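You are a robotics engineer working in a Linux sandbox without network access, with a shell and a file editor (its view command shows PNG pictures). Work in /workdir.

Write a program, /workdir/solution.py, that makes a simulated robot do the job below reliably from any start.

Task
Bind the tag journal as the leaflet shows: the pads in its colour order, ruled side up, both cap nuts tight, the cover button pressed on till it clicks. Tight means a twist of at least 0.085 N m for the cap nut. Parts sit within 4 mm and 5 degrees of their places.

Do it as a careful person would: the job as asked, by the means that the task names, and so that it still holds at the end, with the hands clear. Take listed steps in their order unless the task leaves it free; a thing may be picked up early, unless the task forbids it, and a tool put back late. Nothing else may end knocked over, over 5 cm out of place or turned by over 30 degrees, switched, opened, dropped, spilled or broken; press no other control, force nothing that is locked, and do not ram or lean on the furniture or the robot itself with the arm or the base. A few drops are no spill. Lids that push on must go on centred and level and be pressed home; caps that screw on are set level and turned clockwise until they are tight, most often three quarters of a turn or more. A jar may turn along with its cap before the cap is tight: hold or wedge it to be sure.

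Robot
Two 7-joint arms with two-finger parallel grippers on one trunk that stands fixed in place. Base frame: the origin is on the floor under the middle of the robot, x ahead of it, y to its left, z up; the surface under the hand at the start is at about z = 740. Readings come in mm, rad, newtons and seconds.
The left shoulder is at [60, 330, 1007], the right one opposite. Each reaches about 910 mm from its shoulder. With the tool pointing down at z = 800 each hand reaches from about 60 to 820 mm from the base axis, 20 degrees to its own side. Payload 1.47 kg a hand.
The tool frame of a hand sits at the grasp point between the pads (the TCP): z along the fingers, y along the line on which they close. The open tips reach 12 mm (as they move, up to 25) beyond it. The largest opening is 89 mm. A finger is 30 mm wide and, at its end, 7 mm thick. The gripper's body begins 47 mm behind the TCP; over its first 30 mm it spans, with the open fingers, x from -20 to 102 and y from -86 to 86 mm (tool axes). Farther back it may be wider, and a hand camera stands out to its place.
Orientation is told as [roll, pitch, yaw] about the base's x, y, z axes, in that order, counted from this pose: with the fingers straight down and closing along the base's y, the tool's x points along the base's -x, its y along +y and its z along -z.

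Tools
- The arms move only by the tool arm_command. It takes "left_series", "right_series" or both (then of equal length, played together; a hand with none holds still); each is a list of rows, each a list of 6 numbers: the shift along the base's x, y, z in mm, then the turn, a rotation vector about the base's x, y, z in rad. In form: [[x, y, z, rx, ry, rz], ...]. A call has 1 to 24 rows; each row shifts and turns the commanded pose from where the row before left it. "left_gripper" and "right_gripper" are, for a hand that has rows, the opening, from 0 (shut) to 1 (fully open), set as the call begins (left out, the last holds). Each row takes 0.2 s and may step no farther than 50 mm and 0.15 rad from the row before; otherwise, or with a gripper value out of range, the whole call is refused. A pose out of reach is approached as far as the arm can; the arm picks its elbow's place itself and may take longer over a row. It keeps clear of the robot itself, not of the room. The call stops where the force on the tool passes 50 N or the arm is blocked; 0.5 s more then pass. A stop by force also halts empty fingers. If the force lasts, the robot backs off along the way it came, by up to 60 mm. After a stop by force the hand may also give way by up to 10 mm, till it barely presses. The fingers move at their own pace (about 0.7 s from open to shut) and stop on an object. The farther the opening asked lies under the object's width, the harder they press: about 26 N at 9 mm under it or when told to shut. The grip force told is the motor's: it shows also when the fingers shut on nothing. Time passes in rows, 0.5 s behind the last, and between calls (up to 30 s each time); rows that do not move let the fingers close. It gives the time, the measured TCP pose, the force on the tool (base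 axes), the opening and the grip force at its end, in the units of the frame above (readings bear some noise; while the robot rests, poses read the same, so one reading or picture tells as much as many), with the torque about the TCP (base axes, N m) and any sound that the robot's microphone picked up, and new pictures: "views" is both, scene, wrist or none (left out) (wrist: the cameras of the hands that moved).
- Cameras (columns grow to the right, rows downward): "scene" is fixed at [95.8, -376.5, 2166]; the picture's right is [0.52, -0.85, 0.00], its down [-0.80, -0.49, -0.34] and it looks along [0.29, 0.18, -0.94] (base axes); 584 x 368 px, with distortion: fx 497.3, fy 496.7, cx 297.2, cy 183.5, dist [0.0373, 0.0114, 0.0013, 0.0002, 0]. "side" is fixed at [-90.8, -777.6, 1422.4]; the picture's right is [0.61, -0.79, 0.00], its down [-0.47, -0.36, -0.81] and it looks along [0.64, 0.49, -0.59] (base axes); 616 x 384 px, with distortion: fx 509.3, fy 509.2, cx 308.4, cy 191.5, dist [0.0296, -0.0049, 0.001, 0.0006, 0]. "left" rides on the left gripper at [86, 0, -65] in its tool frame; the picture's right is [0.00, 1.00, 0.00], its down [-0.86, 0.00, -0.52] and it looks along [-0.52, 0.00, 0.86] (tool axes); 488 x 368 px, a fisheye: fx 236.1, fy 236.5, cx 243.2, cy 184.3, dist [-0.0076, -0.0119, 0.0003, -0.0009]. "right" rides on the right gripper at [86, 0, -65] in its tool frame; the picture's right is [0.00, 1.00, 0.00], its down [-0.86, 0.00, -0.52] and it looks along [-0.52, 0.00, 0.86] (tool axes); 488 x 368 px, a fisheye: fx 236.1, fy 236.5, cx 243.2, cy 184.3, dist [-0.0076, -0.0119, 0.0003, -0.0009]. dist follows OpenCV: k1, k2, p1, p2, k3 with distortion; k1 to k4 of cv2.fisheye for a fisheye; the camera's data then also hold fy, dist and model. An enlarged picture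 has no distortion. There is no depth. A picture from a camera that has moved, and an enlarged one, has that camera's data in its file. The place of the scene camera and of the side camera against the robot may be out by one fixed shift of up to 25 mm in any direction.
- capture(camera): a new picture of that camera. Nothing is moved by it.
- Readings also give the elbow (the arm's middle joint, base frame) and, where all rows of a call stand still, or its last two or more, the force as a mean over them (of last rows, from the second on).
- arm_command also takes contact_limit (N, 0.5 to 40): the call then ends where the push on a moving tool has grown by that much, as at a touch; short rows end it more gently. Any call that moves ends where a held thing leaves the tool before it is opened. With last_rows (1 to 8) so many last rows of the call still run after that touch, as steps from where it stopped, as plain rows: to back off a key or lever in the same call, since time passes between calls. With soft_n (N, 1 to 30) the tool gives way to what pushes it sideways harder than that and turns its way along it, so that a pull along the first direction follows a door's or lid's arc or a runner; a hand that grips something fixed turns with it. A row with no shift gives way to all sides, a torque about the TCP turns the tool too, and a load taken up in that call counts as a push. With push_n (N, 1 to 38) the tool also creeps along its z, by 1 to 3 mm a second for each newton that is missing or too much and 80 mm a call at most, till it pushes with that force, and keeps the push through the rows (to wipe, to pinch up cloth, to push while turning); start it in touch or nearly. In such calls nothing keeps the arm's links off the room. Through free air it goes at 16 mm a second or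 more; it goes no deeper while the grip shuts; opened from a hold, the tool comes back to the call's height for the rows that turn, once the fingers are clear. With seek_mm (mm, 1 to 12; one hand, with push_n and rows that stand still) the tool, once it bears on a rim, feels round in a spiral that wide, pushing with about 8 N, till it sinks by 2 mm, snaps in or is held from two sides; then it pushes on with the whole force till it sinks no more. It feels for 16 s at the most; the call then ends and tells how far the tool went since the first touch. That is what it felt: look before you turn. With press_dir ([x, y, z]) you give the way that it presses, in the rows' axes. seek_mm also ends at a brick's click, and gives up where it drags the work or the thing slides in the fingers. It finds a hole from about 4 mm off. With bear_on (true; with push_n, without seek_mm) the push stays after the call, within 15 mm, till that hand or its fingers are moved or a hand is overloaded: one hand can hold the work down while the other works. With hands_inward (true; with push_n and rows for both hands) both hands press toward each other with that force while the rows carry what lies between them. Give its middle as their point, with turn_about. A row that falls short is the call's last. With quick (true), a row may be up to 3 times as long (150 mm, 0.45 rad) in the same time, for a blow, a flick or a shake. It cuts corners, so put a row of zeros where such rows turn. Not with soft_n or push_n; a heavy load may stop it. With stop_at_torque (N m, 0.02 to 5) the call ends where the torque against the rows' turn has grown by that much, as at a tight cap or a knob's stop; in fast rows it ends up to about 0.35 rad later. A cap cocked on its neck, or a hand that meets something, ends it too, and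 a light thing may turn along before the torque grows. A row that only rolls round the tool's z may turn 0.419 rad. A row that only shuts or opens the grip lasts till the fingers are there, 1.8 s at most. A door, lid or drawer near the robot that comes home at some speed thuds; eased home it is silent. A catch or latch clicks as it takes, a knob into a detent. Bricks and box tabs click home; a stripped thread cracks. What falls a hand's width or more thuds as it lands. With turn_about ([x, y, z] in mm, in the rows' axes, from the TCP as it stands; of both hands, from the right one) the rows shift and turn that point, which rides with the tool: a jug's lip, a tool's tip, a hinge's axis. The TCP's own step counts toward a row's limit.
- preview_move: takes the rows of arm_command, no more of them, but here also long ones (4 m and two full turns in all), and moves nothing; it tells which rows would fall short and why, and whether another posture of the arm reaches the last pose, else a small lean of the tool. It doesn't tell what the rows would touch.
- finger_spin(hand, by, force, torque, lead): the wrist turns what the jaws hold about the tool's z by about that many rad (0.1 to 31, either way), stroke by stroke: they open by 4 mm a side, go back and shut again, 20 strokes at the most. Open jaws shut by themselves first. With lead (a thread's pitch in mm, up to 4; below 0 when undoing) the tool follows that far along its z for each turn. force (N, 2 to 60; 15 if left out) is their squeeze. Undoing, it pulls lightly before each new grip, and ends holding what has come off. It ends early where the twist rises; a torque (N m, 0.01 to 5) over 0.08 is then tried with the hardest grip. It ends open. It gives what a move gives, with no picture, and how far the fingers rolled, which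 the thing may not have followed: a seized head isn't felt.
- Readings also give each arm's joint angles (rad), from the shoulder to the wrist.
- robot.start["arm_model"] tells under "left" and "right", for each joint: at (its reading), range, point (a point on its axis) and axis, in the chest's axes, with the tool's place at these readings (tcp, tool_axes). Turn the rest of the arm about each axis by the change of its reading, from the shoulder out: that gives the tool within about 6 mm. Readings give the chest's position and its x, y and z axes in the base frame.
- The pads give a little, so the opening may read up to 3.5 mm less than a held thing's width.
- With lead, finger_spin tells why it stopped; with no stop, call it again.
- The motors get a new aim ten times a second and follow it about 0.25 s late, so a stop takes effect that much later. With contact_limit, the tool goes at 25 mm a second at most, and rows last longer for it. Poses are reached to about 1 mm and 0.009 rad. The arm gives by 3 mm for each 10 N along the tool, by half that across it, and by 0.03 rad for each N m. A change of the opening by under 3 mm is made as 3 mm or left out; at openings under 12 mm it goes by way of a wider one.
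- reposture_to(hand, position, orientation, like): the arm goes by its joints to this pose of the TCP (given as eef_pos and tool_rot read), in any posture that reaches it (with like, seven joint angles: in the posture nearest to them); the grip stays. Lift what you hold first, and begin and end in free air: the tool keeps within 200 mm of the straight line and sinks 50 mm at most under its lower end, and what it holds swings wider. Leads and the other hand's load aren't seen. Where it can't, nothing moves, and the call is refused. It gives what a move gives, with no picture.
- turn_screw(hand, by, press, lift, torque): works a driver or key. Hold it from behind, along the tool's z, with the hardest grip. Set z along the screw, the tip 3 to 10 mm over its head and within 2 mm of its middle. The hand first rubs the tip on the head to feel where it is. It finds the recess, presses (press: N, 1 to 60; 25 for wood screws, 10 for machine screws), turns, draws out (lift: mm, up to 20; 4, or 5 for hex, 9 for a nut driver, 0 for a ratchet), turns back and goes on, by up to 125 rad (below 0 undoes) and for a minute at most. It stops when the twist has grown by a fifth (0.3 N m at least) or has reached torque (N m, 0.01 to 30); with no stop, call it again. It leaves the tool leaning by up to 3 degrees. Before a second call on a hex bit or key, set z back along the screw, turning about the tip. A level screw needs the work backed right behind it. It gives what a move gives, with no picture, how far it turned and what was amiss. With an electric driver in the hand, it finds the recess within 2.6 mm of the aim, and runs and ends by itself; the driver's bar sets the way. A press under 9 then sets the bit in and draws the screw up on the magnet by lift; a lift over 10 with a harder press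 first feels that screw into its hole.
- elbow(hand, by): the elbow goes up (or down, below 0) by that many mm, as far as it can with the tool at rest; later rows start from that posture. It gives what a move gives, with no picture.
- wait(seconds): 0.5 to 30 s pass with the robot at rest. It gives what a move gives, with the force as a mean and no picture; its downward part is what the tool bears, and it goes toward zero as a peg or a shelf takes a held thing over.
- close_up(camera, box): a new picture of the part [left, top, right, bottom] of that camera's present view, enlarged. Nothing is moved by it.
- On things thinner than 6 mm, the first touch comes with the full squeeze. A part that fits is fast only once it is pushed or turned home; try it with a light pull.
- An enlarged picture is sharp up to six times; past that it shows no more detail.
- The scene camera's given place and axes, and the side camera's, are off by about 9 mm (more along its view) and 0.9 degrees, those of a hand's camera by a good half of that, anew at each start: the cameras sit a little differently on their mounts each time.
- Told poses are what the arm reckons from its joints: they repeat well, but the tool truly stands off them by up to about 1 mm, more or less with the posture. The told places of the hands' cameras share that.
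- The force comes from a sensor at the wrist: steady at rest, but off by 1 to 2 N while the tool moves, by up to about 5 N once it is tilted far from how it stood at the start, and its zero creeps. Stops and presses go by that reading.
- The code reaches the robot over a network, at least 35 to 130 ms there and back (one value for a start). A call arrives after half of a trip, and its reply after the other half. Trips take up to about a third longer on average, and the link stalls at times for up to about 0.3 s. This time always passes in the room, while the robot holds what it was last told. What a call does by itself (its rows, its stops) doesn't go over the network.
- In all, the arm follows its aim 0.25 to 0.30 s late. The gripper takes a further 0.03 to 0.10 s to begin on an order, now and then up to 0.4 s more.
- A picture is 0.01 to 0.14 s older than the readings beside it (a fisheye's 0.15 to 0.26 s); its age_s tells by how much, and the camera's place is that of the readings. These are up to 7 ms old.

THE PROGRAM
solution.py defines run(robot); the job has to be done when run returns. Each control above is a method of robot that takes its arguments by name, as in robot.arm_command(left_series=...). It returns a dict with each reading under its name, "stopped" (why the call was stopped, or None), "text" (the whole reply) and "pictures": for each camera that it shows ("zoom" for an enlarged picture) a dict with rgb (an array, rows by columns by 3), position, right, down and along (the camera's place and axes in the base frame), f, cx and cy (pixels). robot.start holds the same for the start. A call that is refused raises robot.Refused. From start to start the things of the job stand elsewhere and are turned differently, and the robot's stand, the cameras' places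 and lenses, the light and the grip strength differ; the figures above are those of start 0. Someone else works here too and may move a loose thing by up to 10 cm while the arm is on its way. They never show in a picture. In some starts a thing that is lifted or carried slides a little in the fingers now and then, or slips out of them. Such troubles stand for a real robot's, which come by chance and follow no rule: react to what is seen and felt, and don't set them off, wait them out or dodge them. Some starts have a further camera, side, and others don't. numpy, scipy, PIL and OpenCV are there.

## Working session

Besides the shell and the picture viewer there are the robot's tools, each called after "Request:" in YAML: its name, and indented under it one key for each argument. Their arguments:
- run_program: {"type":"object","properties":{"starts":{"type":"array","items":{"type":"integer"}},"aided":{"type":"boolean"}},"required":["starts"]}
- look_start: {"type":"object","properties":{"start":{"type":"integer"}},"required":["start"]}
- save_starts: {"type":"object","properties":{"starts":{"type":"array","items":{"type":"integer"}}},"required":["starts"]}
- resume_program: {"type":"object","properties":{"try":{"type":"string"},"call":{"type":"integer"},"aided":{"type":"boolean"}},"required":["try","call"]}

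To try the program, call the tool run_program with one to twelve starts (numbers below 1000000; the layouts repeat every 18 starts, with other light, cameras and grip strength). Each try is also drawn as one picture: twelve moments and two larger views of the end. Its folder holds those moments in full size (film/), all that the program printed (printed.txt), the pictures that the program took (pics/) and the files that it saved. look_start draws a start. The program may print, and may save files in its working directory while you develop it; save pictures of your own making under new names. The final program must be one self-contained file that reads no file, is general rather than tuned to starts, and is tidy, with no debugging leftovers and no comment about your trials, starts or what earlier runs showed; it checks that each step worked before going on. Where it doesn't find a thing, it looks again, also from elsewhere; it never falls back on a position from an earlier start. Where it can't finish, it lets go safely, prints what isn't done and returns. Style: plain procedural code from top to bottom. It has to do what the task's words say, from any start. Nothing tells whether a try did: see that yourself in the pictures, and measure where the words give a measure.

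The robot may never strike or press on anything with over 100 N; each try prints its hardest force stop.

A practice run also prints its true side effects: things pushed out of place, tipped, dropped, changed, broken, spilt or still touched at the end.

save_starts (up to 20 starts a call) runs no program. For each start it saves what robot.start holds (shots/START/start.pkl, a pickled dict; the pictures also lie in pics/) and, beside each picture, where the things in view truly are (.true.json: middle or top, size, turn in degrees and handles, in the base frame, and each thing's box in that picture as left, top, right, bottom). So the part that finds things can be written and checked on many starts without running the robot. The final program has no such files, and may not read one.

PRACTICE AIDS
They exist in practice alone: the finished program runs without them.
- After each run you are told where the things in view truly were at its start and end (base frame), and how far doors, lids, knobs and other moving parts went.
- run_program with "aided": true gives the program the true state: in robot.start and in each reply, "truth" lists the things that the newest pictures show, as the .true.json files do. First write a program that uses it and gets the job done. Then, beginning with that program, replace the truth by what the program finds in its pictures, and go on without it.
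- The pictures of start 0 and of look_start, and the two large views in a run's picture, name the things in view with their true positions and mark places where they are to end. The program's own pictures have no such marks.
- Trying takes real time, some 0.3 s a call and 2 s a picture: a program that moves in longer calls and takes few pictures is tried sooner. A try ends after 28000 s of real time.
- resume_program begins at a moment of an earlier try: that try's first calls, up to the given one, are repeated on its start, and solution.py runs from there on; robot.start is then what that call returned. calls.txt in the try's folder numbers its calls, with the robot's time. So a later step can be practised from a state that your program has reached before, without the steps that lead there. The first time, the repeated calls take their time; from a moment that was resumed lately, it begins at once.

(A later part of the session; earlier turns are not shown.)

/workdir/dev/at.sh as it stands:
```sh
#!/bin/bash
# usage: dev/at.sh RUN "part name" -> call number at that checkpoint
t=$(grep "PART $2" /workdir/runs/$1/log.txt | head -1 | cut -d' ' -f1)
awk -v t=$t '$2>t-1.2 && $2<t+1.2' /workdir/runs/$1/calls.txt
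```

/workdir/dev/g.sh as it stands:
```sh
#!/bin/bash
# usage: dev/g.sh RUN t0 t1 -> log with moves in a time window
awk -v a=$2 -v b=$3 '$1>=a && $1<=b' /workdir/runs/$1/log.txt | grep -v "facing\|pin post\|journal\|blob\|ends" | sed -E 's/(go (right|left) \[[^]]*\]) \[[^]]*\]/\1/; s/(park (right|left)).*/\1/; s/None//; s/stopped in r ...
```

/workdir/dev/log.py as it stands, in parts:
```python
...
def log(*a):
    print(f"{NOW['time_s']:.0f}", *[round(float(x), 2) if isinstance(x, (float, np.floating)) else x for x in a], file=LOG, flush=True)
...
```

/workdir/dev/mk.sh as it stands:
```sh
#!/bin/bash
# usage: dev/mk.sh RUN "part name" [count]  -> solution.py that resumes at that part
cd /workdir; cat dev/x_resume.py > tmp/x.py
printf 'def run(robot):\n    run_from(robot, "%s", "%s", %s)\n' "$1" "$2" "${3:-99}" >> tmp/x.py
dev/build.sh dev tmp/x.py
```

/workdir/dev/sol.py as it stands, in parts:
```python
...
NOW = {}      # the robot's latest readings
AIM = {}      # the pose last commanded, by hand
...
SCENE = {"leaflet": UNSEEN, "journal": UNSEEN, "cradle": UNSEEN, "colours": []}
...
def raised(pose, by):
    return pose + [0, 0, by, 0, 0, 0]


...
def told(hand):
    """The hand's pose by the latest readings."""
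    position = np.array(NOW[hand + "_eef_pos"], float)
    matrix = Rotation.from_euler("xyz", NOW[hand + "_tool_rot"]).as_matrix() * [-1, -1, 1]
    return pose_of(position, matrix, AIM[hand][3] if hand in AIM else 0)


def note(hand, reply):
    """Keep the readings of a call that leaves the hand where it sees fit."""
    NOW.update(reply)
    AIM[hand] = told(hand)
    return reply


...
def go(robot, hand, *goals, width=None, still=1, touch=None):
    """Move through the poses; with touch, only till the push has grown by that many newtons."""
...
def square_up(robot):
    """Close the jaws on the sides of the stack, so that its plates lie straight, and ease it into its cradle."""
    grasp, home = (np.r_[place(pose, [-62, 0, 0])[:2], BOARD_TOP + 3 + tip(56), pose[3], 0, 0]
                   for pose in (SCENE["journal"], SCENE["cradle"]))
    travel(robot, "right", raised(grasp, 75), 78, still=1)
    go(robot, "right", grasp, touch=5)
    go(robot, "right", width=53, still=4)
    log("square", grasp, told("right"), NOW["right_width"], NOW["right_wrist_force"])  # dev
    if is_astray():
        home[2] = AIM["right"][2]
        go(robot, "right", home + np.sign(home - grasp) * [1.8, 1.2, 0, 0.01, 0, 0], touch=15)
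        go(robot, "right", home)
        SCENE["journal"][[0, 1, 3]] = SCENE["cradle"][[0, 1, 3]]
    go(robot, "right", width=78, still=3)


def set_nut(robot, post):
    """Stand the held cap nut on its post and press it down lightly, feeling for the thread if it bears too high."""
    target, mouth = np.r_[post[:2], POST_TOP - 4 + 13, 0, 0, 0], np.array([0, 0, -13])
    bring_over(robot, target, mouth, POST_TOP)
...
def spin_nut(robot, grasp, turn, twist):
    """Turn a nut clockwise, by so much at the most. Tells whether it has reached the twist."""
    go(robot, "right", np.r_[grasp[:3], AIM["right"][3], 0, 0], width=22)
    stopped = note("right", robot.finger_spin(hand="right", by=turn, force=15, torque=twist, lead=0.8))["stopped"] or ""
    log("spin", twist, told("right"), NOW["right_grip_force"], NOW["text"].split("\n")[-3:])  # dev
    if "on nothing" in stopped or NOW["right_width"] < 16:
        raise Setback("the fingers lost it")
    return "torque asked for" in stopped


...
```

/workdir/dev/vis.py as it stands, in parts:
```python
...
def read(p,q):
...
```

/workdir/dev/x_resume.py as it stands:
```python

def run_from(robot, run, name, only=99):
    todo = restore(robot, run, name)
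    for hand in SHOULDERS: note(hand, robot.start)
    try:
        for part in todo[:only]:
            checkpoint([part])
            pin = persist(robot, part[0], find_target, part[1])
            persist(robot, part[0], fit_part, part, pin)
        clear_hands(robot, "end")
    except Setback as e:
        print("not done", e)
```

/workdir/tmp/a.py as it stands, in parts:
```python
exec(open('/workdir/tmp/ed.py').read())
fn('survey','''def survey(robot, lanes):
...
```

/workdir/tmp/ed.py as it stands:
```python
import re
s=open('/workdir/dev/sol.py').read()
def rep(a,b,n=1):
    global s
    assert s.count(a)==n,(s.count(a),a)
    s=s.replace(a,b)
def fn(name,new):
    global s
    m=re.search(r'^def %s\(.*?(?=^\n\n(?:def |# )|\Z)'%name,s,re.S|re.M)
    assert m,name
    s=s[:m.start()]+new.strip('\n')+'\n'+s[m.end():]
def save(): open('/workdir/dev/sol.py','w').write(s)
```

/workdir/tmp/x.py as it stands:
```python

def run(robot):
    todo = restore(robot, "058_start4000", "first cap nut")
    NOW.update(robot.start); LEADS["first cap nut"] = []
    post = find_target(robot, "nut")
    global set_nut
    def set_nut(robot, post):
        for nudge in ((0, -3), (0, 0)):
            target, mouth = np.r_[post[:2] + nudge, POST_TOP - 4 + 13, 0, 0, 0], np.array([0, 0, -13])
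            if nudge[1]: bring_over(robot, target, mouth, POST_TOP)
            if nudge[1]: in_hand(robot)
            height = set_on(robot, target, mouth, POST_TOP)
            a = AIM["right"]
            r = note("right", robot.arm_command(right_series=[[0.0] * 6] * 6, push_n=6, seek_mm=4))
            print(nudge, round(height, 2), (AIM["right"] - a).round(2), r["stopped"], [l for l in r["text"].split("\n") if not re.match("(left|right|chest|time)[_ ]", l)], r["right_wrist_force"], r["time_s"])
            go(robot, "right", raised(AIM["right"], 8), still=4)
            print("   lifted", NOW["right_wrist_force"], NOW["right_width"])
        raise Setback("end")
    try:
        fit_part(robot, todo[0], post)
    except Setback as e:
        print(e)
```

```bash
cd /workdir; awk '$2>510 && $2<535 || $2>735 && $2<752 || $2>775 && $2<800|| $2>940 && $2<975' runs/064_start4012/calls.txt | cut -c1-150; sed -n 440,500p runs/064_start4012/log.txt | sed -E 's/(go (right|left) \[[^]]*\]) \[[^]]*\]/\1/' | cut -c1-150
```

```text
304 511.1 s arm_command
305 511.2 s capture
306 511.5 s close_up
307 513.4 s arm_command
308 513.5 s close_up
309 515.9 s arm_command
310 516.0 s close_up
311 518.0 s arm_command
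312 518.1 s close_up
313 519.6 s arm_command
314 524.9 s arm_command
315 527.0 s arm_command
316 528.4 s arm_command
317 531.3 s arm_command
318 531.4 s close_up
343 736.7 s arm_command
344 736.8 s close_up
345 740.7 s arm_command
346 746.0 s arm_command
347 747.6 s arm_command
348 749.1 s arm_command
360 775.4 s arm_command
361 778.9 s arm_command
362 779.0 s close_up
363 780.3 s arm_command
364 781.4 s arm_command
365 782.4 s arm_command
366 783.5 s arm_command
367 784.5 s arm_command
368 786.2 s arm_command
369 788.1 s arm_command
370 789.5 s arm_command
371 790.6 s arm_command
378 949.8 s finger_spin
379 950.9 s arm_command
380 962.4 s finger_spin
381 964.1 s arm_command
382 964.2 s close_up
383 967.4 s arm_command
384 967.5 s close_up
385 969.4 s arm_command
386 969.5 s close_up
766   go right [503.   -44.5  831.6    0.47   0.25   0.  ] 88.5 [-0.9, 0.7, 0.8] None []
766 blob 6.59
766 blob 6.71
766 stance nut 0.0 0.12 [604.36 -51.88 754.94   0.     0.     0.  ]
766 measure nut [604.42 -51.78 753.05   0.     0.     0.  ] [0.83 0.83 0.83 0.83]
766 grasp nut 0.06 right [604.42 -51.78 769.31   1.05  -0.     0.  ] True
770   go right [604.3  -51.8  819.3    1.05  -0.     0.  ] 26.3 [-1.0, 0.2, 0.3] None []
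773   go right [603.8  -51.2  770.     1.05   0.    -0.  ] 26.3 [-1.0, 0.1, 0.3] None []
775   go right [603.7  -51.3  770.     1.05   0.    -0.  ] 14.0 [-1.0, 0.1, 0.5] None []
775 pick nut right [604.42 -51.78 769.31   1.05  -0.     0.  ] 0.69 14.0
779   go right [ 627.6  -168.3   860.1     0.01   -0.      0.  ] 14.0 [-1.3, 0.3, 0.1] None []
779 in hand nut [ -0.16   0.11 -17.58   0.     0.    -0.  ] [-0.05  0.92 -0.62  0.    0.   -0.  ] [0.95]
780   go right [ 626.5 -168.3  850.6   -0.    -0.     0. ] 14.0 [-1.3, 0.4, 0.5] None []
781   go right [ 627.6 -168.   850.5   -0.    -0.     0. ] 14.0 [-1.3, 0.4, 0.5] None []
782   go right [ 627.6 -168.   850.6   -0.    -0.     0. ] 14.0 [-1.3, 0.4, 0.4] None []
784   go right [ 627.6 -168.   850.6   -0.    -0.     0. ] 14.0 [-1.4, 0.4, 0.4] None []
784   go right [ 627.6 -168.   850.6   -0.    -0.     0. ] 14.0 [-1.4, 0.3, 0.4] None []
784 line up [0.31 0.18 9.02] [-0. -0.  0.]
786   go right [ 627.   -168.4   841.4    -0.      0.01    0.  ] 14.0 [-1.1, 0.3, 0.9] stopped in row 5 (right hand): the force on the tool changed by
786 lower -0.18 True
788 nut pushed {} [0.3 0.  0.  0.  0.  0. ] [-2.5, -0.2, 4.0] -0.18
790   go right [ 627.1  -168.4   838.8    -0.      0.01    0.  ] 22.1 [-1.2, 0.1, 0.5] None []
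791   go right [ 627.4 -168.4  834.9   -0.    -0.     0. ] 22.1 [-1.2, 0.3, 0.6] None []
830 spin 0.1 [ 627.5  -168.4   833.1    -2.58   -0.     -0.  ] 0.0 ['chest axes: [[1.0, 0.0, 0.0], [0.0, 1.0, 0.0], [0.0, 0.0, 1.0]]', 'fingers rolled
831   go right [ 627.2  -168.2   836.     -2.58    0.      0.  ] 21.6 [-1.2, 0.2, 0.2] None []
878 spin 0.1 [ 627.6  -168.3   833.9    -2.02    0.01   -0.01] 0.0 ['chest axes: [[1.0, 0.0, 0.0], [0.0, 1.0, 0.0], [0.0, 0.0, 1.0]]', 'fingers rolled
879   go right [ 627.4  -168.4   836.7    -2.02    0.     -0.  ] 22.1 [-1.2, -0.2, 0.4] None []
926 spin 0.1 [ 628.   -168.2   834.5    -1.47   -0.     -0.01] 0.0 ['chest axes: [[1.0, 0.0, 0.0], [0.0, 1.0, 0.0], [0.0, 0.0, 1.0]]', 'fingers rolled
927   go right [ 626.7  -168.4   836.3    -1.47   -0.     -0.  ] 22.1 [-0.8, -0.3, 0.6] None []
950 spin 0.1 [ 628.   -167.3   836.3     0.57   -0.      0.  ] 0.0 ['fingers rolled: 1.937', 'strokes: 3', 'stopped: the twist at the wrist rose to th
951   go right [ 627.2  -168.5   836.2     0.57   -0.      0.  ] 22.1 [-1.0, 0.4, 0.4] None []
962 spin 0.15 [ 627.2  -168.4   836.2     0.32   -0.      0.  ] 0.2 ['fingers rolled: 0.017', 'strokes: 2', 'stopped: the twist at the wrist rose to t
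964   go right [ 627.1  -168.2   840.      0.32   -0.      0.  ] 26.0 [-1.0, -0.1, 0.5] None []
964 seated nut [-0.15  0.3  -1.47  0.    0.    0.  ] [0.43 0.93 0.93]
964 PART button
967   go right [ 440.8 -145.8  878.9    0.     0.     0. ] 26.0 [-1.2, 0.1, 0.5] None []
967 pin stud [ 530.41 -153.94  806.  ] 0.95 1.0
969   go right [ 440.  -151.4  863.6    0.     0.     0. ] 26.0 [-1.1, -0.1, 0.8] None []
969 pin stud [ 530.49 -153.91  806.  ] 0.95 1.0
976   go right [ 758.9  -420.6   831.1    -0.14    0.25   -0.  ] 88.8 [-0.9, 0.4, 1.1] None []
976 inspect button [ 829.88 -434.09  748.  ] [array([ 829.74, -434.24,  748.  ,    0.  ,    0.85])]
976 measure button [ 829.66 -435.77  747.87    0.      0.      0.  ] [1.]
976 grasp button 2.91 right [ 828.09 -435.35  772.47   -0.26    0.45    0.  ] False
980   go right [ 828.4  -435.2   821.7    -0.26    0.45   -0.  ] 34.4 [-0.7, 0.5, 0.7] None []
983   go right [ 828.4  -435.    772.9    -0.26    0.45   -0.  ] 34.4 [-0.6, 0.5, 0.8] None []
985   go right [ 828.5  -435.    773.2    -0.26    0.45   -0.  ] 21.6 [-0.7, 0.4, 0.9] None []
985 pick button right [ 828.09 -435.35  772.47   -0.26    0.45    0.  ] 0.43 21.6
990   go right [ 398.9  -281.4   799.1     1.4     0.45    0.  ] 21.6 [-1.1, -0.1, 0.6] None []
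993   go right [ 399.   -281.8   771.8     1.4     0.45   -0.  ] 21.6 [-1.5, -0.2, 2.6] stopped in row 11 (right hand): the force on the tool changed 
993 aside right [ 399.39 -281.23  769.26    1.4     0.45    0.  ] 2.54
994   go right [ 399.   -281.8   771.8     1.39    0.45   -0.  ] 21.6 [-1.0, 0.1, 0.9] None []
996   go right [ 399.   -281.8   771.8     1.39    0.45   -0.  ] 31.6 [-1.1, 0.1, 0.7] None []
997   go right [ 399.1  -282.5   797.1     1.39    0.45   -0.  ] 31.9 [-0.9, -0.2, 0.6] None []
998   go right [ 398.6  -282.    875.2     1.39    0.45   -0.  ] 88.5 [-1.3, -0.1, 0.9] None []
999   go right [ 398.8  -281.6   935.2     1.39    0.45   -0.  ] 88.5 [-1.2, -0.1, 0.4] None []
1003   park right [ 379.5 -540.  1020.4    0.     0.     0. ] [-0.54 -0.33 -0.04  2.22 -0.01  1.25 -0.57] None
1007   go right [ 340.5  -240.2   831.3    -0.55    0.24   -0.  ] 88.5 [-1.0, 0.2, 0.4] None []
1007 inspect button [ 400. -280.  748.] [array([ 398.29, -280.14,  748.  ,    0.  ,    0.78])]
1007 measure button [ 399.16 -280.39  746.46    0.      0.      0.  ] [1.]
1007 grasp button 0.01 right [ 399.16 -280.39  768.46    0.26   -0.      0.  ] True
1011   go right [ 398.3  -280.1   818.6     0.26   -0.      0.  ] 34.4 [-1.0, 0.0, 0.7] None []
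```

```bash
cd /workdir; cat > solution.py <<'E'
def run(robot):
    r = robot.capture(camera="scene")
    for t in r["truth"] if isinstance(r["truth"], list) else r["truth"].items():
        s = str(t)
        if any(k in s for k in ("cover", "board", "strip", "orange", "cradle")): print(s[:260])
E
```

```text
(no output)
```

Request:
resume_program:
  try: "runs/064_start4012"
  call: 313
  aided: true

```text
start 4012: the program ran to its end; ended at 520 s after 1 calls; force stops 0; side effects: none; picture: runs/065_start4012/film.png
truly, at the start (base frame, mm): paper pad middle [427.0, 165.0, 757.0], turned -73.0 degrees; paper pad middle [515.0, -373.0, 757.0], turned -100.0 degrees; paper pad middle [486.0, -1.0, 757.0], turned -71.0 degrees; paper pad middle [400.0, 248.0, 757.0], turned -73.0 degrees; paper pad middle [485.0, -547.0, 757.0], turned -100.0 degrees; paper pad middle [532.0, -287.0, 757.0], turned -99.0 degrees; paper pad middle [455.0, 81.0, 757.0], turned -73.0 degrees; cover board middle [499.0, -460.0, 758.0], turned -100.0 degrees; binding strip middle [663.0, 189.0, 756.0], turned -93.0 degrees; cap nut middle [604.0, -52.0, 747.0], turned 0.0 degrees; cap nut middle [676.0, -307.0, 747.0], turned 123.0 degrees; cover button middle [829.0, -435.0, 746.0], turned 21.0 degrees; back board middle [565.0, -150.0, 783.0], turned -90.0 degrees; paper rest middle [440.0, 122.0, 747.0], turned -72.0 degrees; fittings board middle [661.0, 154.0, 747.0], turned -93.0 degrees; paper rest middle [504.0, -416.0, 747.0], turned -100.0 degrees
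truly, at the end (base frame, mm): paper pad middle [566.0, -149.0, 759.0], turned -90.0 degrees; paper pad middle [566.0, -149.0, 765.0], turned -90.0 degrees; paper pad middle [567.0, -149.0, 771.0], turned -90.0 degrees; paper pad middle [567.0, -150.0, 777.0], turned -90.0 degrees; paper pad middle [566.0, -150.0, 783.0], turned -90.0 degrees; paper pad middle [567.0, -148.0, 789.0], turned -91.0 degrees; paper pad middle [567.0, -149.0, 795.0], turned -90.0 degrees; cover board middle [565.0, -149.0, 802.0], turned -90.0 degrees; binding strip middle [628.0, -149.0, 804.0], turned -90.0 degrees; cap nut middle [604.0, -52.0, 747.0], turned 0.0 degrees; cap nut middle [676.0, -307.0, 747.0], turned 123.0 degrees; cover button middle [829.0, -435.0, 746.0], turned 21.0 degrees; back board middle [566.0, -150.0, 783.0], turned -90.0 degrees; paper rest middle [504.0, -416.0, 747.0], turned -100.0 degrees; paper rest middle [440.0, 122.0, 747.0], turned -72.0 degrees; fittings board middle [661.0, 154.0, 747.0], turned -93.0 degrees
{'name': 'cover board', 'centre': [565.0, -149.0, 802.0], 'size': [58.0, 150.0, 8.0], 'yaw': -90.0, 'tilt': 0, 'foot_top_z': [798.0, 806.0]}
{'name': 'binding strip', 'centre': [628.0, -149.0, 804.0], 'size': [58.0, 24.0, 5.0], 'yaw': -90.0, 'tilt': 0, 'foot_top_z': [802.0, 807.0]}
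{'name': 'cover button', 'centre': [829.0, -435.0, 746.0], 'size': [22.0, 22.0, 12.0], 'yaw': 21.0, 'tilt': 0, 'foot_top_z': [740.0, 752.0]}
{'name': 'back board', 'centre': [566.0, -150.0, 783.0], 'size': [58.0, 150.0, 63.0], 'yaw': -90.0, 'tilt': 0, 'foot_top_z': [752.0, 815.0]}
{'name': 'fittings board', 'centre': [661.0, 154.0, 747.0], 'size': [150.0, 44.0, 14.0], 'yaw': -93.0, 'tilt': 0, 'foot_top_z': [740.0, 754.0]}
```

Request:
resume_program:
  try: "runs/064_start4012"
  call: 344
  aided: true

```text
start 4012: the program ran to its end; ended at 737 s after 1 calls; force stops 0; side effects: none; picture: runs/066_start4012/film.png
truly, at the start (base frame, mm): paper pad middle [427.0, 165.0, 757.0], turned -73.0 degrees; paper pad middle [515.0, -373.0, 757.0], turned -100.0 degrees; paper pad middle [486.0, -1.0, 757.0], turned -71.0 degrees; paper pad middle [400.0, 248.0, 757.0], turned -73.0 degrees; paper pad middle [485.0, -547.0, 757.0], turned -100.0 degrees; paper pad middle [532.0, -287.0, 757.0], turned -99.0 degrees; paper pad middle [455.0, 81.0, 757.0], turned -73.0 degrees; cover board middle [499.0, -460.0, 758.0], turned -100.0 degrees; binding strip middle [663.0, 189.0, 756.0], turned -93.0 degrees; cap nut middle [604.0, -52.0, 747.0], turned 0.0 degrees; cap nut middle [676.0, -307.0, 747.0], turned 123.0 degrees; cover button middle [829.0, -435.0, 746.0], turned 21.0 degrees; back board middle [565.0, -150.0, 783.0], turned -90.0 degrees; paper rest middle [440.0, 122.0, 747.0], turned -72.0 degrees; fittings board middle [661.0, 154.0, 747.0], turned -93.0 degrees; paper rest middle [504.0, -416.0, 747.0], turned -100.0 degrees
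truly, at the end (base frame, mm): paper pad middle [566.0, -150.0, 759.0], turned -91.0 degrees; paper pad middle [566.0, -150.0, 765.0], turned -91.0 degrees; paper pad middle [566.0, -150.0, 771.0], turned -91.0 degrees; paper pad middle [567.0, -150.0, 777.0], turned -91.0 degrees; paper pad middle [566.0, -151.0, 783.0], turned -91.0 degrees; paper pad middle [566.0, -151.0, 789.0], turned -91.0 degrees; paper pad middle [566.0, -151.0, 795.0], turned -91.0 degrees; cover board middle [565.0, -153.0, 802.0], turned -89.0 degrees; binding strip middle [627.0, -151.0, 804.0], turned -89.0 degrees; cap nut middle [604.0, -52.0, 747.0], turned 0.0 degrees; cap nut middle [628.0, -132.0, 814.0], turned 104.0 degrees; cover button middle [829.0, -435.0, 746.0], turned 21.0 degrees; back board middle [565.0, -150.0, 783.0], turned -90.0 degrees; leaflet middle [905.0, -22.0, 873.0], turned -88.0 degrees; fittings board middle [661.0, 154.0, 747.0], turned -93.0 degrees; paper rest middle [504.0, -416.0, 747.0], turned -100.0 degrees
{'name': 'cover board', 'centre': [565.0, -153.0, 802.0], 'size': [58.0, 150.0, 8.0], 'yaw': -89.0, 'tilt': 0, 'foot_top_z': [798.0, 806.0]}
{'name': 'binding strip', 'centre': [627.0, -151.0, 804.0], 'size': [58.0, 24.0, 5.0], 'yaw': -89.0, 'tilt': 0, 'foot_top_z': [802.0, 807.0]}
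{'name': 'cover button', 'centre': [829.0, -435.0, 746.0], 'size': [22.0, 22.0, 12.0], 'yaw': 21.0, 'tilt': 0, 'foot_top_z': [740.0, 752.0]}
{'name': 'back board', 'centre': [565.0, -150.0, 783.0], 'size': [58.0, 150.0, 63.0], 'yaw': -90.0, 'tilt': 0, 'foot_top_z': [752.0, 815.0]}
{'name': 'fittings board', 'centre': [661.0, 154.0, 747.0], 'size': [150.0, 44.0, 14.0], 'yaw': -93.0, 'tilt': 0, 'foot_top_z': [740.0, 754.0]}
```

Request:
resume_program:
  try: "runs/064_start4012"
  call: 371
  aided: true

```text
start 4012: the program ran to its end; ended at 791 s after 1 calls; force stops 0; side effects: none; picture: runs/067_start4012/film.png
truly, at the start (base frame, mm): paper pad middle [427.0, 165.0, 757.0], turned -73.0 degrees; paper pad middle [515.0, -373.0, 757.0], turned -100.0 degrees; paper pad middle [486.0, -1.0, 757.0], turned -71.0 degrees; paper pad middle [400.0, 248.0, 757.0], turned -73.0 degrees; paper pad middle [485.0, -547.0, 757.0], turned -100.0 degrees; paper pad middle [532.0, -287.0, 757.0], turned -99.0 degrees; paper pad middle [455.0, 81.0, 757.0], turned -73.0 degrees; cover board middle [499.0, -460.0, 758.0], turned -100.0 degrees; binding strip middle [663.0, 189.0, 756.0], turned -93.0 degrees; cap nut middle [604.0, -52.0, 747.0], turned 0.0 degrees; cap nut middle [676.0, -307.0, 747.0], turned 123.0 degrees; cover button middle [829.0, -435.0, 746.0], turned 21.0 degrees; back board middle [565.0, -150.0, 783.0], turned -90.0 degrees; paper rest middle [440.0, 122.0, 747.0], turned -72.0 degrees; fittings board middle [661.0, 154.0, 747.0], turned -93.0 degrees; paper rest middle [504.0, -416.0, 747.0], turned -100.0 degrees
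truly, at the end (base frame, mm): paper pad middle [565.0, -151.0, 759.0], turned -90.0 degrees; paper pad middle [565.0, -151.0, 765.0], turned -90.0 degrees; paper pad middle [566.0, -151.0, 771.0], turned -90.0 degrees; paper pad middle [566.0, -151.0, 777.0], turned -90.0 degrees; paper pad middle [565.0, -151.0, 783.0], turned -90.0 degrees; paper pad middle [566.0, -151.0, 789.0], turned -90.0 degrees; paper pad middle [565.0, -151.0, 795.0], turned -90.0 degrees; cover board middle [565.0, -153.0, 802.0], turned -88.0 degrees; binding strip middle [627.0, -151.0, 804.0], turned -88.0 degrees; cap nut middle [627.0, -168.0, 818.0], turned -60.0 degrees; cap nut middle [627.0, -132.0, 814.0], turned 106.0 degrees; cover button middle [829.0, -435.0, 746.0], turned 21.0 degrees; back board middle [565.0, -150.0, 783.0], turned -90.0 degrees; paper rest middle [504.0, -416.0, 747.0], turned -100.0 degrees; fittings board middle [697.0, -450.0, 743.0], turned -90.0 degrees; leaflet middle [905.0, -22.0, 873.0], turned -88.0 degrees
{'name': 'cover board', 'centre': [565.0, -153.0, 802.0], 'size': [58.0, 150.0, 8.0], 'yaw': -88.0, 'tilt': 0, 'foot_top_z': [798.0, 806.0]}
{'name': 'binding strip', 'centre': [627.0, -151.0, 804.0], 'size': [58.0, 24.0, 5.0], 'yaw': -88.0, 'tilt': 0, 'foot_top_z': [802.0, 807.0]}
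{'name': 'cover button', 'centre': [829.0, -435.0, 746.0], 'size': [22.0, 22.0, 12.0], 'yaw': 21.0, 'tilt': 0, 'foot_top_z': [740.0, 752.0]}
{'name': 'back board', 'centre': [565.0, -150.0, 783.0], 'size': [58.0, 150.0, 63.0], 'yaw': -90.0, 'tilt': 0, 'foot_top_z': [752.0, 815.0]}
{'name': 'fittings board', 'centre': [697.0, -450.0, 743.0], 'size': [150.0, 44.0, 6.0], 'yaw': -90.0, 'tilt': 0, 'foot_top_z': [740.0, 746.0]}
```

Request:
resume_program:
  try: "runs/064_start4012"
  call: 384
  aided: true

```text
start 4012: the program ran to its end; ended at 968 s after 1 calls; force stops 0; side effects: none; picture: runs/068_start4012/film.png
truly, at the start (base frame, mm): paper pad middle [427.0, 165.0, 757.0], turned -73.0 degrees; paper pad middle [515.0, -373.0, 757.0], turned -100.0 degrees; paper pad middle [486.0, -1.0, 757.0], turned -71.0 degrees; paper pad middle [400.0, 248.0, 757.0], turned -73.0 degrees; paper pad middle [485.0, -547.0, 757.0], turned -100.0 degrees; paper pad middle [532.0, -287.0, 757.0], turned -99.0 degrees; paper pad middle [455.0, 81.0, 757.0], turned -73.0 degrees; cover board middle [499.0, -460.0, 758.0], turned -100.0 degrees; binding strip middle [663.0, 189.0, 756.0], turned -93.0 degrees; cap nut middle [604.0, -52.0, 747.0], turned 0.0 degrees; cap nut middle [676.0, -307.0, 747.0], turned 123.0 degrees; cover button middle [829.0, -435.0, 746.0], turned 21.0 degrees; back board middle [565.0, -150.0, 783.0], turned -90.0 degrees; paper rest middle [440.0, 122.0, 747.0], turned -72.0 degrees; fittings board middle [661.0, 154.0, 747.0], turned -93.0 degrees; paper rest middle [504.0, -416.0, 747.0], turned -100.0 degrees
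truly, at the end (base frame, mm): paper pad middle [565.0, -151.0, 759.0], turned -90.0 degrees; paper pad middle [565.0, -151.0, 765.0], turned -90.0 degrees; paper pad middle [566.0, -151.0, 771.0], turned -90.0 degrees; paper pad middle [566.0, -151.0, 777.0], turned -90.0 degrees; paper pad middle [565.0, -151.0, 783.0], turned -90.0 degrees; paper pad middle [566.0, -151.0, 789.0], turned -90.0 degrees; paper pad middle [565.0, -151.0, 795.0], turned -90.0 degrees; cover board middle [565.0, -153.0, 802.0], turned -88.0 degrees; binding strip middle [627.0, -151.0, 804.0], turned -88.0 degrees; cap nut middle [627.0, -168.0, 814.0], turned -85.0 degrees; cap nut middle [627.0, -132.0, 814.0], turned 106.0 degrees; cover button middle [829.0, -435.0, 746.0], turned 21.0 degrees; back board middle [565.0, -150.0, 783.0], turned -90.0 degrees; paper rest middle [440.0, 122.0, 747.0], turned -72.0 degrees; paper rest middle [504.0, -416.0, 747.0], turned -100.0 degrees; fittings board middle [661.0, 154.0, 747.0], turned -93.0 degrees
{'name': 'cover board', 'centre': [565.0, -153.0, 802.0], 'size': [58.0, 150.0, 8.0], 'yaw': -88.0, 'tilt': 0, 'foot_top_z': [798.0, 806.0]}
{'name': 'binding strip', 'centre': [627.0, -151.0, 804.0], 'size': [58.0, 24.0, 5.0], 'yaw': -88.0, 'tilt': 0, 'foot_top_z': [802.0, 807.0]}
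{'name': 'cover button', 'centre': [829.0, -435.0, 746.0], 'size': [22.0, 22.0, 12.0], 'yaw': 21.0, 'tilt': 0, 'foot_top_z': [740.0, 752.0]}
{'name': 'back board', 'centre': [565.0, -150.0, 783.0], 'size': [58.0, 150.0, 63.0], 'yaw': -90.0, 'tilt': 0, 'foot_top_z': [752.0, 815.0]}
{'name': 'fittings board', 'centre': [661.0, 154.0, 747.0], 'size': [150.0, 44.0, 14.0], 'yaw': -93.0, 'tilt': 0, 'foot_top_z': [740.0, 754.0]}
```

Request:
resume_program:
  try: "runs/064_start4012"
  call: 318
  aided: true

```text
start 4012: the program ran to its end; ended at 532 s after 1 calls; force stops 0; side effects: none; picture: runs/069_start4012/film.png
truly, at the start (base frame, mm): paper pad middle [427.0, 165.0, 757.0], turned -73.0 degrees; paper pad middle [515.0, -373.0, 757.0], turned -100.0 degrees; paper pad middle [486.0, -1.0, 757.0], turned -71.0 degrees; paper pad middle [400.0, 248.0, 757.0], turned -73.0 degrees; paper pad middle [485.0, -547.0, 757.0], turned -100.0 degrees; paper pad middle [532.0, -287.0, 757.0], turned -99.0 degrees; paper pad middle [455.0, 81.0, 757.0], turned -73.0 degrees; cover board middle [499.0, -460.0, 758.0], turned -100.0 degrees; binding strip middle [663.0, 189.0, 756.0], turned -93.0 degrees; cap nut middle [604.0, -52.0, 747.0], turned 0.0 degrees; cap nut middle [676.0, -307.0, 747.0], turned 123.0 degrees; cover button middle [829.0, -435.0, 746.0], turned 21.0 degrees; back board middle [565.0, -150.0, 783.0], turned -90.0 degrees; paper rest middle [440.0, 122.0, 747.0], turned -72.0 degrees; fittings board middle [661.0, 154.0, 747.0], turned -93.0 degrees; paper rest middle [504.0, -416.0, 747.0], turned -100.0 degrees
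truly, at the end (base frame, mm): paper pad middle [566.0, -150.0, 759.0], turned -90.0 degrees; paper pad middle [566.0, -150.0, 765.0], turned -90.0 degrees; paper pad middle [567.0, -150.0, 771.0], turned -90.0 degrees; paper pad middle [567.0, -150.0, 777.0], turned -90.0 degrees; paper pad middle [566.0, -150.0, 783.0], turned -90.0 degrees; paper pad middle [567.0, -150.0, 789.0], turned -90.0 degrees; paper pad middle [567.0, -150.0, 795.0], turned -90.0 degrees; cover board middle [566.0, -152.0, 802.0], turned -88.0 degrees; binding strip middle [628.0, -150.0, 804.0], turned -88.0 degrees; cap nut middle [604.0, -52.0, 747.0], turned 0.0 degrees; cap nut middle [676.0, -307.0, 747.0], turned 123.0 degrees; cover button middle [829.0, -435.0, 746.0], turned 21.0 degrees; back board middle [566.0, -150.0, 783.0], turned -90.0 degrees; paper rest middle [440.0, 122.0, 747.0], turned -72.0 degrees; paper rest middle [504.0, -416.0, 747.0], turned -100.0 degrees; fittings board middle [661.0, 154.0, 747.0], turned -93.0 degrees
{'name': 'cover board', 'centre': [566.0, -152.0, 802.0], 'size': [58.0, 150.0, 8.0], 'yaw': -88.0, 'tilt': 0, 'foot_top_z': [798.0, 806.0]}
{'name': 'binding strip', 'centre': [628.0, -150.0, 804.0], 'size': [58.0, 24.0, 5.0], 'yaw': -88.0, 'tilt': 0, 'foot_top_z': [802.0, 807.0]}
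{'name': 'cover button', 'centre': [829.0, -435.0, 746.0], 'size': [22.0, 22.0, 12.0], 'yaw': 21.0, 'tilt': 0, 'foot_top_z': [740.0, 752.0]}
{'name': 'back board', 'centre': [566.0, -150.0, 783.0], 'size': [58.0, 150.0, 63.0], 'yaw': -90.0, 'tilt': 0, 'foot_top_z': [752.0, 815.0]}
{'name': 'fittings board', 'centre': [661.0, 154.0, 747.0], 'size': [150.0, 44.0, 14.0], 'yaw': -93.0, 'tilt': 0, 'foot_top_z': [740.0, 754.0]}
```

```bash
cd /workdir; awk '$1>=312 && $1<=345' runs/064_start4012/calls.txt | tr '\n' ';'
```

```text
312 518.1 s close_up;313 519.6 s arm_command;314 524.9 s arm_command;315 527.0 s arm_command;316 528.4 s arm_command;317 531.3 s arm_command;318 531.4 s close_up;319 536.9 s arm_command;320 537.0 s capture;321 537.2 s close_up;322 539.9 s arm_command;323 540.0 s close_up;324 543.1 s arm_command;325 547.0 s arm_command;326 548.6 s arm_command;327 551.9 s arm_command;328 552.0 s close_up;329 553.1 s arm_command;330 554.7 s arm_command;331 556.6 s arm_command;332 558.5 s arm_command;333 559.5 s arm_command;334 610.6 s finger_spin;335 611.7 s arm_command;336 659.1 s finger_spin;337 660.1 s arm_command;338 707.2 s finger_spin;339 708.2 s arm_command;340 722.3 s finger_spin;341 723.3 s arm_command;342 735.0 s finger_spin;343 736.7 s arm_command;344 736.8 s close_up;345 740.7 s arm_command;
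```

```bash
cd /workdir; for r in 4013 4023 4014; do echo == $r; grep -n "SETBACK" runs/064_start$r/log.txt | cut -c1-120; done; t=$(grep "SETBACK second cap nut it does not sit" runs/064_start4013/log.txt | cut -d' ' -f1); dev/g.sh 064_start4013 $((t-25)) $((t+40)) 150
```

```text
== 4013
400:553 SETBACK first cap nut the fingers did not close on it
467:809 SETBACK second cap nut it does not sit in the fingers as it should
== 4023
475:796 SETBACK second cap nut it does not sit in the fingers as it should
== 4014
101:179 SETBACK pad 2 stopped in row 5 (right hand): the held thing left the tool
423:547 SETBACK first cap nut the fingers did not close on it
467:774 SETBACK second cap nut a pose is out of reach
492:820 SETBACK second cap nut stopped in row 5 (right hand): the held thing left the tool
569:1097 SETBACK button stopped in row 7 (right hand): the held thing left the tool
785 go right 678.5 -68.6 819.6 -1.11 0.25 0 88.8 0.5 0.4 0.4 
785 inspect second cap nut 710.39 -139.1 748 array 711.39 -139.1 748 0 0.85 array 620.39 -164.1 759 0 0.19 array 583.39 -154.1 815 0 0.12 
788 go right 613.7 -62.4 819.7 0.42 0.25 0 88.8 0.5 0.5 0.1 
788 stance nut 0.0 0.06 711.67 -139.28 754.71 0 0 0 
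788 measure nut 711.7 -139.28 752.66 0 0 0 1. 
788 grasp nut 0.56 right 711.7 -139.28 769.27 2.88 0 0 True
794 go right 683.7 -127.9 874.1 2.37 0.04 0 25.6 0.5 0.6 0.4 
796 go right 712.1 -139.5 819 2.87 0 0 25.6 0.6 0.6 0.2 
800 go right 712.4 -139.4 769.5 2.88 0 0 25.6 0.4 0.7 0.3 
802 go right 712.7 -140.1 770.1 2.88 0 0 14.0 0.7 0.5 0.2 
802 pick nut right 711.7 -139.28 769.27 2.88 0 0 0.23 14.0
807 go right 627.4 -218.6 860.1 0 0 0 14.0 0.6 0.8 0.5 
809 go right 627.5 -218.5 860 0 0 0 14.0 0.6 0.6 0.4 
809 in hand nut 4 0.07 -17.82 0 0.17 0 2.73 0.69 0.73 0 0.18 0.01 0.67 0.8 
809 SETBACK second cap nut it does not sit in the fingers as it should
812 go right 398 -140.3 795 0.7 0.01 0 14.0 0.6 0.7 0.3 
815 go right 398.9 -140 770 0.7 0 0 14.0 0.5 0.5 0.2 TOUCH 
815 aside right 398.7 -140.29 765.34 0.7 0.01 0 4.66
816 go right 399 -139.9 770 0.7 0 0 14.0 0.5 0.6 0.2 
818 go right 398.8 -140 770.4 0.7 0 0 24.0 0.5 0.7 0.0 
818 go right 398 -140.5 795.4 0.7 0 0 24.0 0.4 0.4 0.3 
820 go right 398.5 -140.6 874.5 0.7 0 0 88.8 0.2 0.5 0.1 
821 go right 398.3 -140.7 935.4 0.7 0 0 88.8 0.5 0.6 0.3 
824 park right
830 go right 326 -124.2 819.6 0.19 0.25 0 88.8 0.4 0.8 0.1 
830 inspect second cap nut 400 -140 748. array 401 -139 748 0 0.75 array 480 -158 748 0 0.18 
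832 go right 288.6 -86.2 819.8 0.19 0.25 0 88.8 0.6 0.7 0.3 
832 stance nut 0.0 0.15 400.66 -138.85 754.9 0 0 0 
832 measure nut 400.69 -138.95 752.34 0 0 0 0.9 
832 grasp nut 0.0 right 400.69 -138.95 769.27 0.52 0 0 True
836 go right 400.3 -139.3 819.3 0.53 0 0 25.6 0.7 0.7 0.1 
840 go right 400.8 -139.5 769.8 0.52 0 0 25.6 0.7 0.8 0.1 
842 go right 400.6 -139.7 769.9 0.52 0 0 13.6 0.7 0.6 0.0 
842 pick nut right 400.69 -138.95 769.27 0.52 0 0 0.53 13.6
845 go right 627.3 -218.6 859.8 0 0 0 13.6 0.6 0.8 0.3 
845 in hand nut 0.36 0.06 -17.46 0 0.01 0.01 -0.1 0.52 0.56 0 0.01 0.01 0.83 
846 go right 627.6 -218.9 850.1 0 0 0 13.6 0.6 0.8 0.2 
848 go right 627.4 -218 851.3 0 0 0.01 13.6 0.6 0.7 0.2 
848 go right 628.6 -217.9 850 0 0 0 13.6 0.7 0.6 0.2 
```

```bash
cd /workdir; dev/g.sh 064_start4014 745 800 170; awk '$1>=765 && $1<=775' runs/064_start4014/log.txt | cut -c1-330
```

```text
753 spin 0.1 627.1 -131.4 835.6 -4.37 0 0 0.2 'fingers rolled: 1.693' 'strokes: 4' 'stopped: the twist at the wrist rose to the torque asked for' 
754 go right 627.2 -131.2 836.6 -4.37 0 0 22.0 0.0 0.5 0.4 
766 spin 0.15 627.2 -130.9 836.5 -4.75 0 0 0.0 'fingers rolled: 0.297' 'strokes: 2' 'stopped: the twist at the wrist rose to the torque asked for' 
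768 go right 627.7 -132.3 839.8 -4.75 0 0 26.0 0.4 0.1 0.5 
768 seated nut -0.91 0.12 -1.51 0 0 0 0.42 0.88 0.47 
768 PART second cap nut
774 go right 593.3 -140.4 874.7 -2.17 0 0 77.5 0.2 0.2 0.3 'right hand out of reach approached as far as the arm can: row 20 row 20: joint 7 at its end 1 is at the should
774 SETBACK second cap nut a pose is out of reach
776 go right 593.2 -142.7 934.6 -2.17 0 0 77.5 0.6 0.2 0.5 
780 park right
784 go right 563.9 -149.5 855 0.01 0 0 77.5 0.4 0.2 0.1 
789 go right 563.9 -149.8 780.5 0.01 0 0 77.5 0.3 0.2 0.3 
791 go right 563.9 -149.6 780.9 0.01 0 0 57.7 0.1 0.4 0.1 
791 square 564.87 -149.01 780.88 0.01 0 0 563.9 -149.6 780.9 0.01 0 0 57.7 0.1 0.4 0.1 
792 go right 563.9 -149.5 780.9 0.01 0 0 78.4 -0.1 0.3 0.2 
795 go right 542.9 -170.9 885.8 0 0 0 78.4 0.1 0.0 0.4 
766 spin 0.15 [ 627.2  -130.9   836.5    -4.75   -0.      0.  ] 0.0 ['fingers rolled: 0.297', 'strokes: 2', 'stopped: the twist at the wrist rose to the torque asked for']
768   go right [ 627.7  -132.3   839.8    -4.75   -0.      0.  ] [ 0.06  0.6   0.34  1.62 -0.23  0.96 -1.05] 26.0 [0.4, 0.1, -0.5] None []
768 seated nut [-0.91 -0.12 -1.51  0.    0.    0.  ] [0.42 0.88 0.47]
768 PART second cap nut
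774   go right [ 593.3  -140.4   874.7    -2.17    0.     -0.  ] [-0.62  1.49  1.79  1.66 -1.47  1.79 -3.06] 77.5 [0.2, 0.2, -0.3] None ['right hand out of reach, approached as far as the arm can: row 20 (row 20: joint 7 at its end (1 is at the shoulder); short by 1.0 mm and 0.07 rad)']
774 SETBACK second cap nut a pose is out of reach
```

```bash
cd /workdir; cat runs/06[34]_*/log.txt runs/05[08]_*/log.txt runs/048_*/log.txt | grep " spin " | sed 's/[][]/ /g' | awk '{h=$7; if (h<-3.1416) h+=6.2832; if (h>3.1416) h-=6.2832; print h}' | sort -n | awk '{a[NR]=$1} END{print NR, a[1], a[2], a[int(NR/2)], a[NR-3], a[NR-2], a[NR-1], a[NR]}'; grep -h " spin " runs/064_start4012/log.txt | head -3 | cut -c90-300; cat runs/06[34]_*/log.txt runs/05[08]_*/log.txt runs/048_*/log.txt | grep " spin " | sed 's/[][]/ /g' | awk '$7<-3 || $7>3' | wc -l; grep -h "SETBACK" runs/064_*/log.txt | cut -d' ' -f3- | sed -E 's/^(pad [0-9]|cover|strip|first cap nut|second cap nut|button) //; s/row [0-9]+/row/' | sort | uniq -c | sort -rn
```

```text
461 -3. -2.6 -1.64 1.03 1.1 1.5332 1.9132
.0, 0.0], [0.0, 1.0, 0.0], [0.0, 0.0, 1.0]]', 'fingers rolled: 12.008', 'strokes: 7']
.0, 0.0], [0.0, 1.0, 0.0], [0.0, 0.0, 1.0]]', 'fingers rolled: 12.008', 'strokes: 5']
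.0, 0.0], [0.0, 1.0, 0.0], [0.0, 0.0, 1.0]]', 'fingers rolled: 12.008', 'strokes: 5']
2
     16 stopped in row (right hand): the held thing left the tool
      8 the fingers did not close on it
      2 it does not sit in the fingers as it should
      1 stopped in row (left hand): the held thing left the tool
      1 something is in the fingers' way
      1 a pose is out of reach
```

```bash
cd /workdir; grep -A1 -H " spin .* -3\. \| spin .* -2\.9\| spin .* -2\.8" runs/06[34]_*/log.txt runs/05[08]_*/log.txt runs/048_*/log.txt | cut -c1-190 | head; grep -h "did not close" -B6 runs/064_*/log.txt | grep " pick \|SETBACK" | cut -c1-140
```

```text
runs/058_start1812/log.txt:775 spin 0.15 [ 627.  -182.4  836.3   -3.    -0.    -0. ] 0.1 ['chest axes: [[1.0, 0.0, 0.0], [0.0, 1.0, 0.0], [0.0, 0.0, 1.0]]', 'fingers rolled: 2.007', 'strokes
runs/058_start1812/log.txt-776   go right [ 628.3 -182.6  839.8   -3.    -0.    -0. ] [-1.96 -1.16  1.74  1.62  1.16  1.39  2.63] 26.0 [0.3, 0.0, -0.7] None []
550 pick nut right [ 674.58 -266.97  769.27   -0.52   -0.      0.  ] 0.63 5.2
553 SETBACK first cap nut the fingers did not close on it
545 pick nut right [ 710.34 -657.18  772.57   -0.52    0.3     0.  ] 0.13 5.6
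547 SETBACK first cap nut the fingers did not close on it
493 pick strip left [709.45 277.96 776.73   0.06  -0.     0.01] 0.77 49.3
496 SETBACK strip the fingers did not close on it
552 pick strip right [373.74  75.46 762.19   0.87  -0.    -0.02] 0.81 49.3
555 SETBACK strip the fingers did not close on it
526 pick strip right [457.41 -56.97 762.2   -0.7   -0.    -0.  ] 1.2 48.6
528 SETBACK strip the fingers did not close on it
554 pick strip right [631.59  38.25 778.29   0.5   -0.     0.  ] 0.41 48.8
557 SETBACK strip the fingers did not close on it
526 pick strip left [733.57 181.58 776.97  -0.12  -0.    -0.01] 0.53 49.0
530 SETBACK strip the fingers did not close on it
682 pick nut right [420.23  79.35 769.27   0.79  -0.     0.  ] 0.53 5.7
684 SETBACK first cap nut the fingers did not close on it
```

```bash
cd /workdir; cat > tmp/e.py <<'E'
exec(open('/workdir/tmp/ed.py').read())
rep('''    """Close the jaws on the sides of the stack, so that its plates lie straight, and ease it into its cradle."""''',
    '''    """Straighten the pads between the jaws, easing them into the cradle if need be, and then the wider cover."""''')
rep('''        SCENE["journal"][[0, 1, 3]] = SCENE["cradle"][[0, 1, 3]]
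    go(robot, "right", width=78, still=3)
''','''        SCENE["journal"][[0, 1, 3]] = SCENE["cradle"][[0, 1, 3]]
    go(robot, "right", width=78, still=3)
    go(robot, "right", raised(grasp if not moved else home, 25))
    go(robot, "right", width=55, still=4)
    log("square cover", told("right"), NOW["right_width"], NOW["right_wrist_force"])  # dev
    go(robot, "right", width=78, still=3)
'''.replace('raised(grasp if not moved else home, 25)','raised(AIM["right"], 25)'))
rep('''    stopped = note("right", robot.finger_spin(hand="right", by=turn, force=15, torque=twist, lead=0.8))["stopped"] or ""
''','''    reply = robot.finger_spin(hand="right", by=turn, force=15, torque=twist, lead=0.8)
    AIM["right"][3] -= reply["right_joint angles"][6] - NOW["right_joint angles"][6]
    stopped = note("right", reply)["stopped"] or ""
''')
save()
E
python3 tmp/e.py; dev/at.sh 064_start4012 "first cap nut"; dev/mk.sh 064_start4012 "first cap nut"
```

```text
307 513.4 s arm_command
308 513.5 s close_up
1385 solution.py
```

Request:
resume_program:
  try: "runs/064_start4012"
  call: 308

```text
start 4012: the program ran to its end; ended at 1054 s after 114 calls; force stops 0; side effects: none; picture: runs/070_start4012/film.png
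truly, at the start (base frame, mm): paper pad middle [427.0, 165.0, 757.0], turned -73.0 degrees; paper pad middle [515.0, -373.0, 757.0], turned -100.0 degrees; paper pad middle [486.0, -1.0, 757.0], turned -71.0 degrees; paper pad middle [400.0, 248.0, 757.0], turned -73.0 degrees; paper pad middle [485.0, -547.0, 757.0], turned -100.0 degrees; paper pad middle [532.0, -287.0, 757.0], turned -99.0 degrees; paper pad middle [455.0, 81.0, 757.0], turned -73.0 degrees; cover board middle [499.0, -460.0, 758.0], turned -100.0 degrees; binding strip middle [663.0, 189.0, 756.0], turned -93.0 degrees; cap nut middle [604.0, -52.0, 747.0], turned 0.0 degrees; cap nut middle [676.0, -307.0, 747.0], turned 123.0 degrees; cover button middle [829.0, -435.0, 746.0], turned 21.0 degrees; back board middle [565.0, -150.0, 783.0], turned -90.0 degrees; paper rest middle [440.0, 122.0, 747.0], turned -72.0 degrees; fittings board middle [661.0, 154.0, 747.0], turned -93.0 degrees; paper rest middle [504.0, -416.0, 747.0], turned -100.0 degrees
truly, at the end (base frame, mm): paper pad middle [566.0, -149.0, 759.0], turned -90.0 degrees; paper pad middle [566.0, -150.0, 765.0], turned -90.0 degrees; paper pad middle [567.0, -149.0, 771.0], turned -90.0 degrees; paper pad middle [567.0, -149.0, 777.0], turned -90.0 degrees; paper pad middle [566.0, -150.0, 783.0], turned -90.0 degrees; paper pad middle [566.0, -150.0, 789.0], turned -90.0 degrees; paper pad middle [565.0, -150.0, 795.0], turned -91.0 degrees; cover board middle [565.0, -150.0, 802.0], turned -90.0 degrees; binding strip middle [627.0, -150.0, 804.0], turned -90.0 degrees; cap nut middle [628.0, -168.0, 814.0], turned -84.0 degrees; cap nut middle [628.0, -132.0, 814.0], turned 109.0 degrees; cover button middle [530.0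, -150.0, 808.0], turned 102.0 degrees; paper rest middle [504.0, -416.0, 747.0], turned -100.0 degrees; fittings board middle [697.0, -450.0, 743.0], turned -90.0 degrees
```

```bash
cd /workdir; grep "square\|pin stud\|SETBACK\|spin" runs/070_start4012/log.txt | cut -c1-150; cat runs/070_start4012/printed.txt
```

```text
527 square [ 566.36 -150.02  780.88    0.01    0.      0.  ] [ 566.7  -149.5   781.7     0.01   -0.      0.  ] 56.0 [-1.7, 2.6, 2.2]
531 square cover [ 566.8  -150.3   806.1     0.01    0.      0.  ] 58.0 [-0.6, 0.4, -0.2]
619 spin 0.1 [ 627.3  -132.    832.6    -2.57   -0.01    0.  ] 0.1 ['chest axes: [[1.0, 0.0, 0.0], [0.0, 1.0, 0.0], [0.0, 0.0, 1.0]]', 'fingers rolled
667 spin 0.1 [ 628.3  -133.    833.3    -2.01   -0.01   -0.01] 0.4 ['chest axes: [[1.0, 0.0, 0.0], [0.0, 1.0, 0.0], [0.0, 0.0, 1.0]]', 'fingers rolled
716 spin 0.1 [ 627.5  -132.4   833.9    -1.44   -0.     -0.  ] 0.1 ['chest axes: [[1.0, 0.0, 0.0], [0.0, 1.0, 0.0], [0.0, 0.0, 1.0]]', 'fingers rolled
731 spin 0.1 [ 627.5  -131.2   836.3    -1.35    0.     -0.01] 0.0 ['fingers rolled: 0.82', 'strokes: 2', 'stopped: the twist at the wrist rose to the
744 spin 0.15 [ 628.1  -131.6   835.8    -1.58    0.      0.  ] 0.0 ['fingers rolled: 0.017', 'strokes: 2', 'stopped: the twist at the wrist rose to t
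756 square [ 566.36 -150.02  780.88    0.01    0.      0.  ] [ 565.9  -149.3   781.2     0.01   -0.      0.  ] 56.0 [-0.9, 0.5, 0.2]
761 square cover [ 566.6 -149.7  806.2    0.    -0.     0. ] 58.0 [-1.1, -1.7, 0.4]
851 spin 0.1 [ 628.3  -168.    832.7    -2.58   -0.01   -0.  ] 0.0 ['chest axes: [[1.0, 0.0, 0.0], [0.0, 1.0, 0.0], [0.0, 0.0, 1.0]]', 'fingers rolled
900 spin 0.1 [ 627.6  -167.7   833.6    -2.02    0.     -0.01] 0.1 ['chest axes: [[1.0, 0.0, 0.0], [0.0, 1.0, 0.0], [0.0, 0.0, 1.0]]', 'fingers rolled
948 spin 0.1 [ 628.   -168.9   834.9    -1.45    0.     -0.  ] 0.1 ['chest axes: [[1.0, 0.0, 0.0], [0.0, 1.0, 0.0], [0.0, 0.0, 1.0]]', 'fingers rolled
971 spin 0.1 [ 626.8  -167.4   835.8     0.35    0.     -0.01] 0.0 ['fingers rolled: 1.082', 'strokes: 3', 'stopped: the twist at the wrist rose to th
983 spin 0.15 [ 627.7  -167.9   836.      0.27   -0.      0.  ] 0.1 ['fingers rolled: 0.017', 'strokes: 2', 'stopped: the twist at the wrist rose to t
988 pin stud [ 530.29 -149.87  806.  ] 0.95 1.0
```

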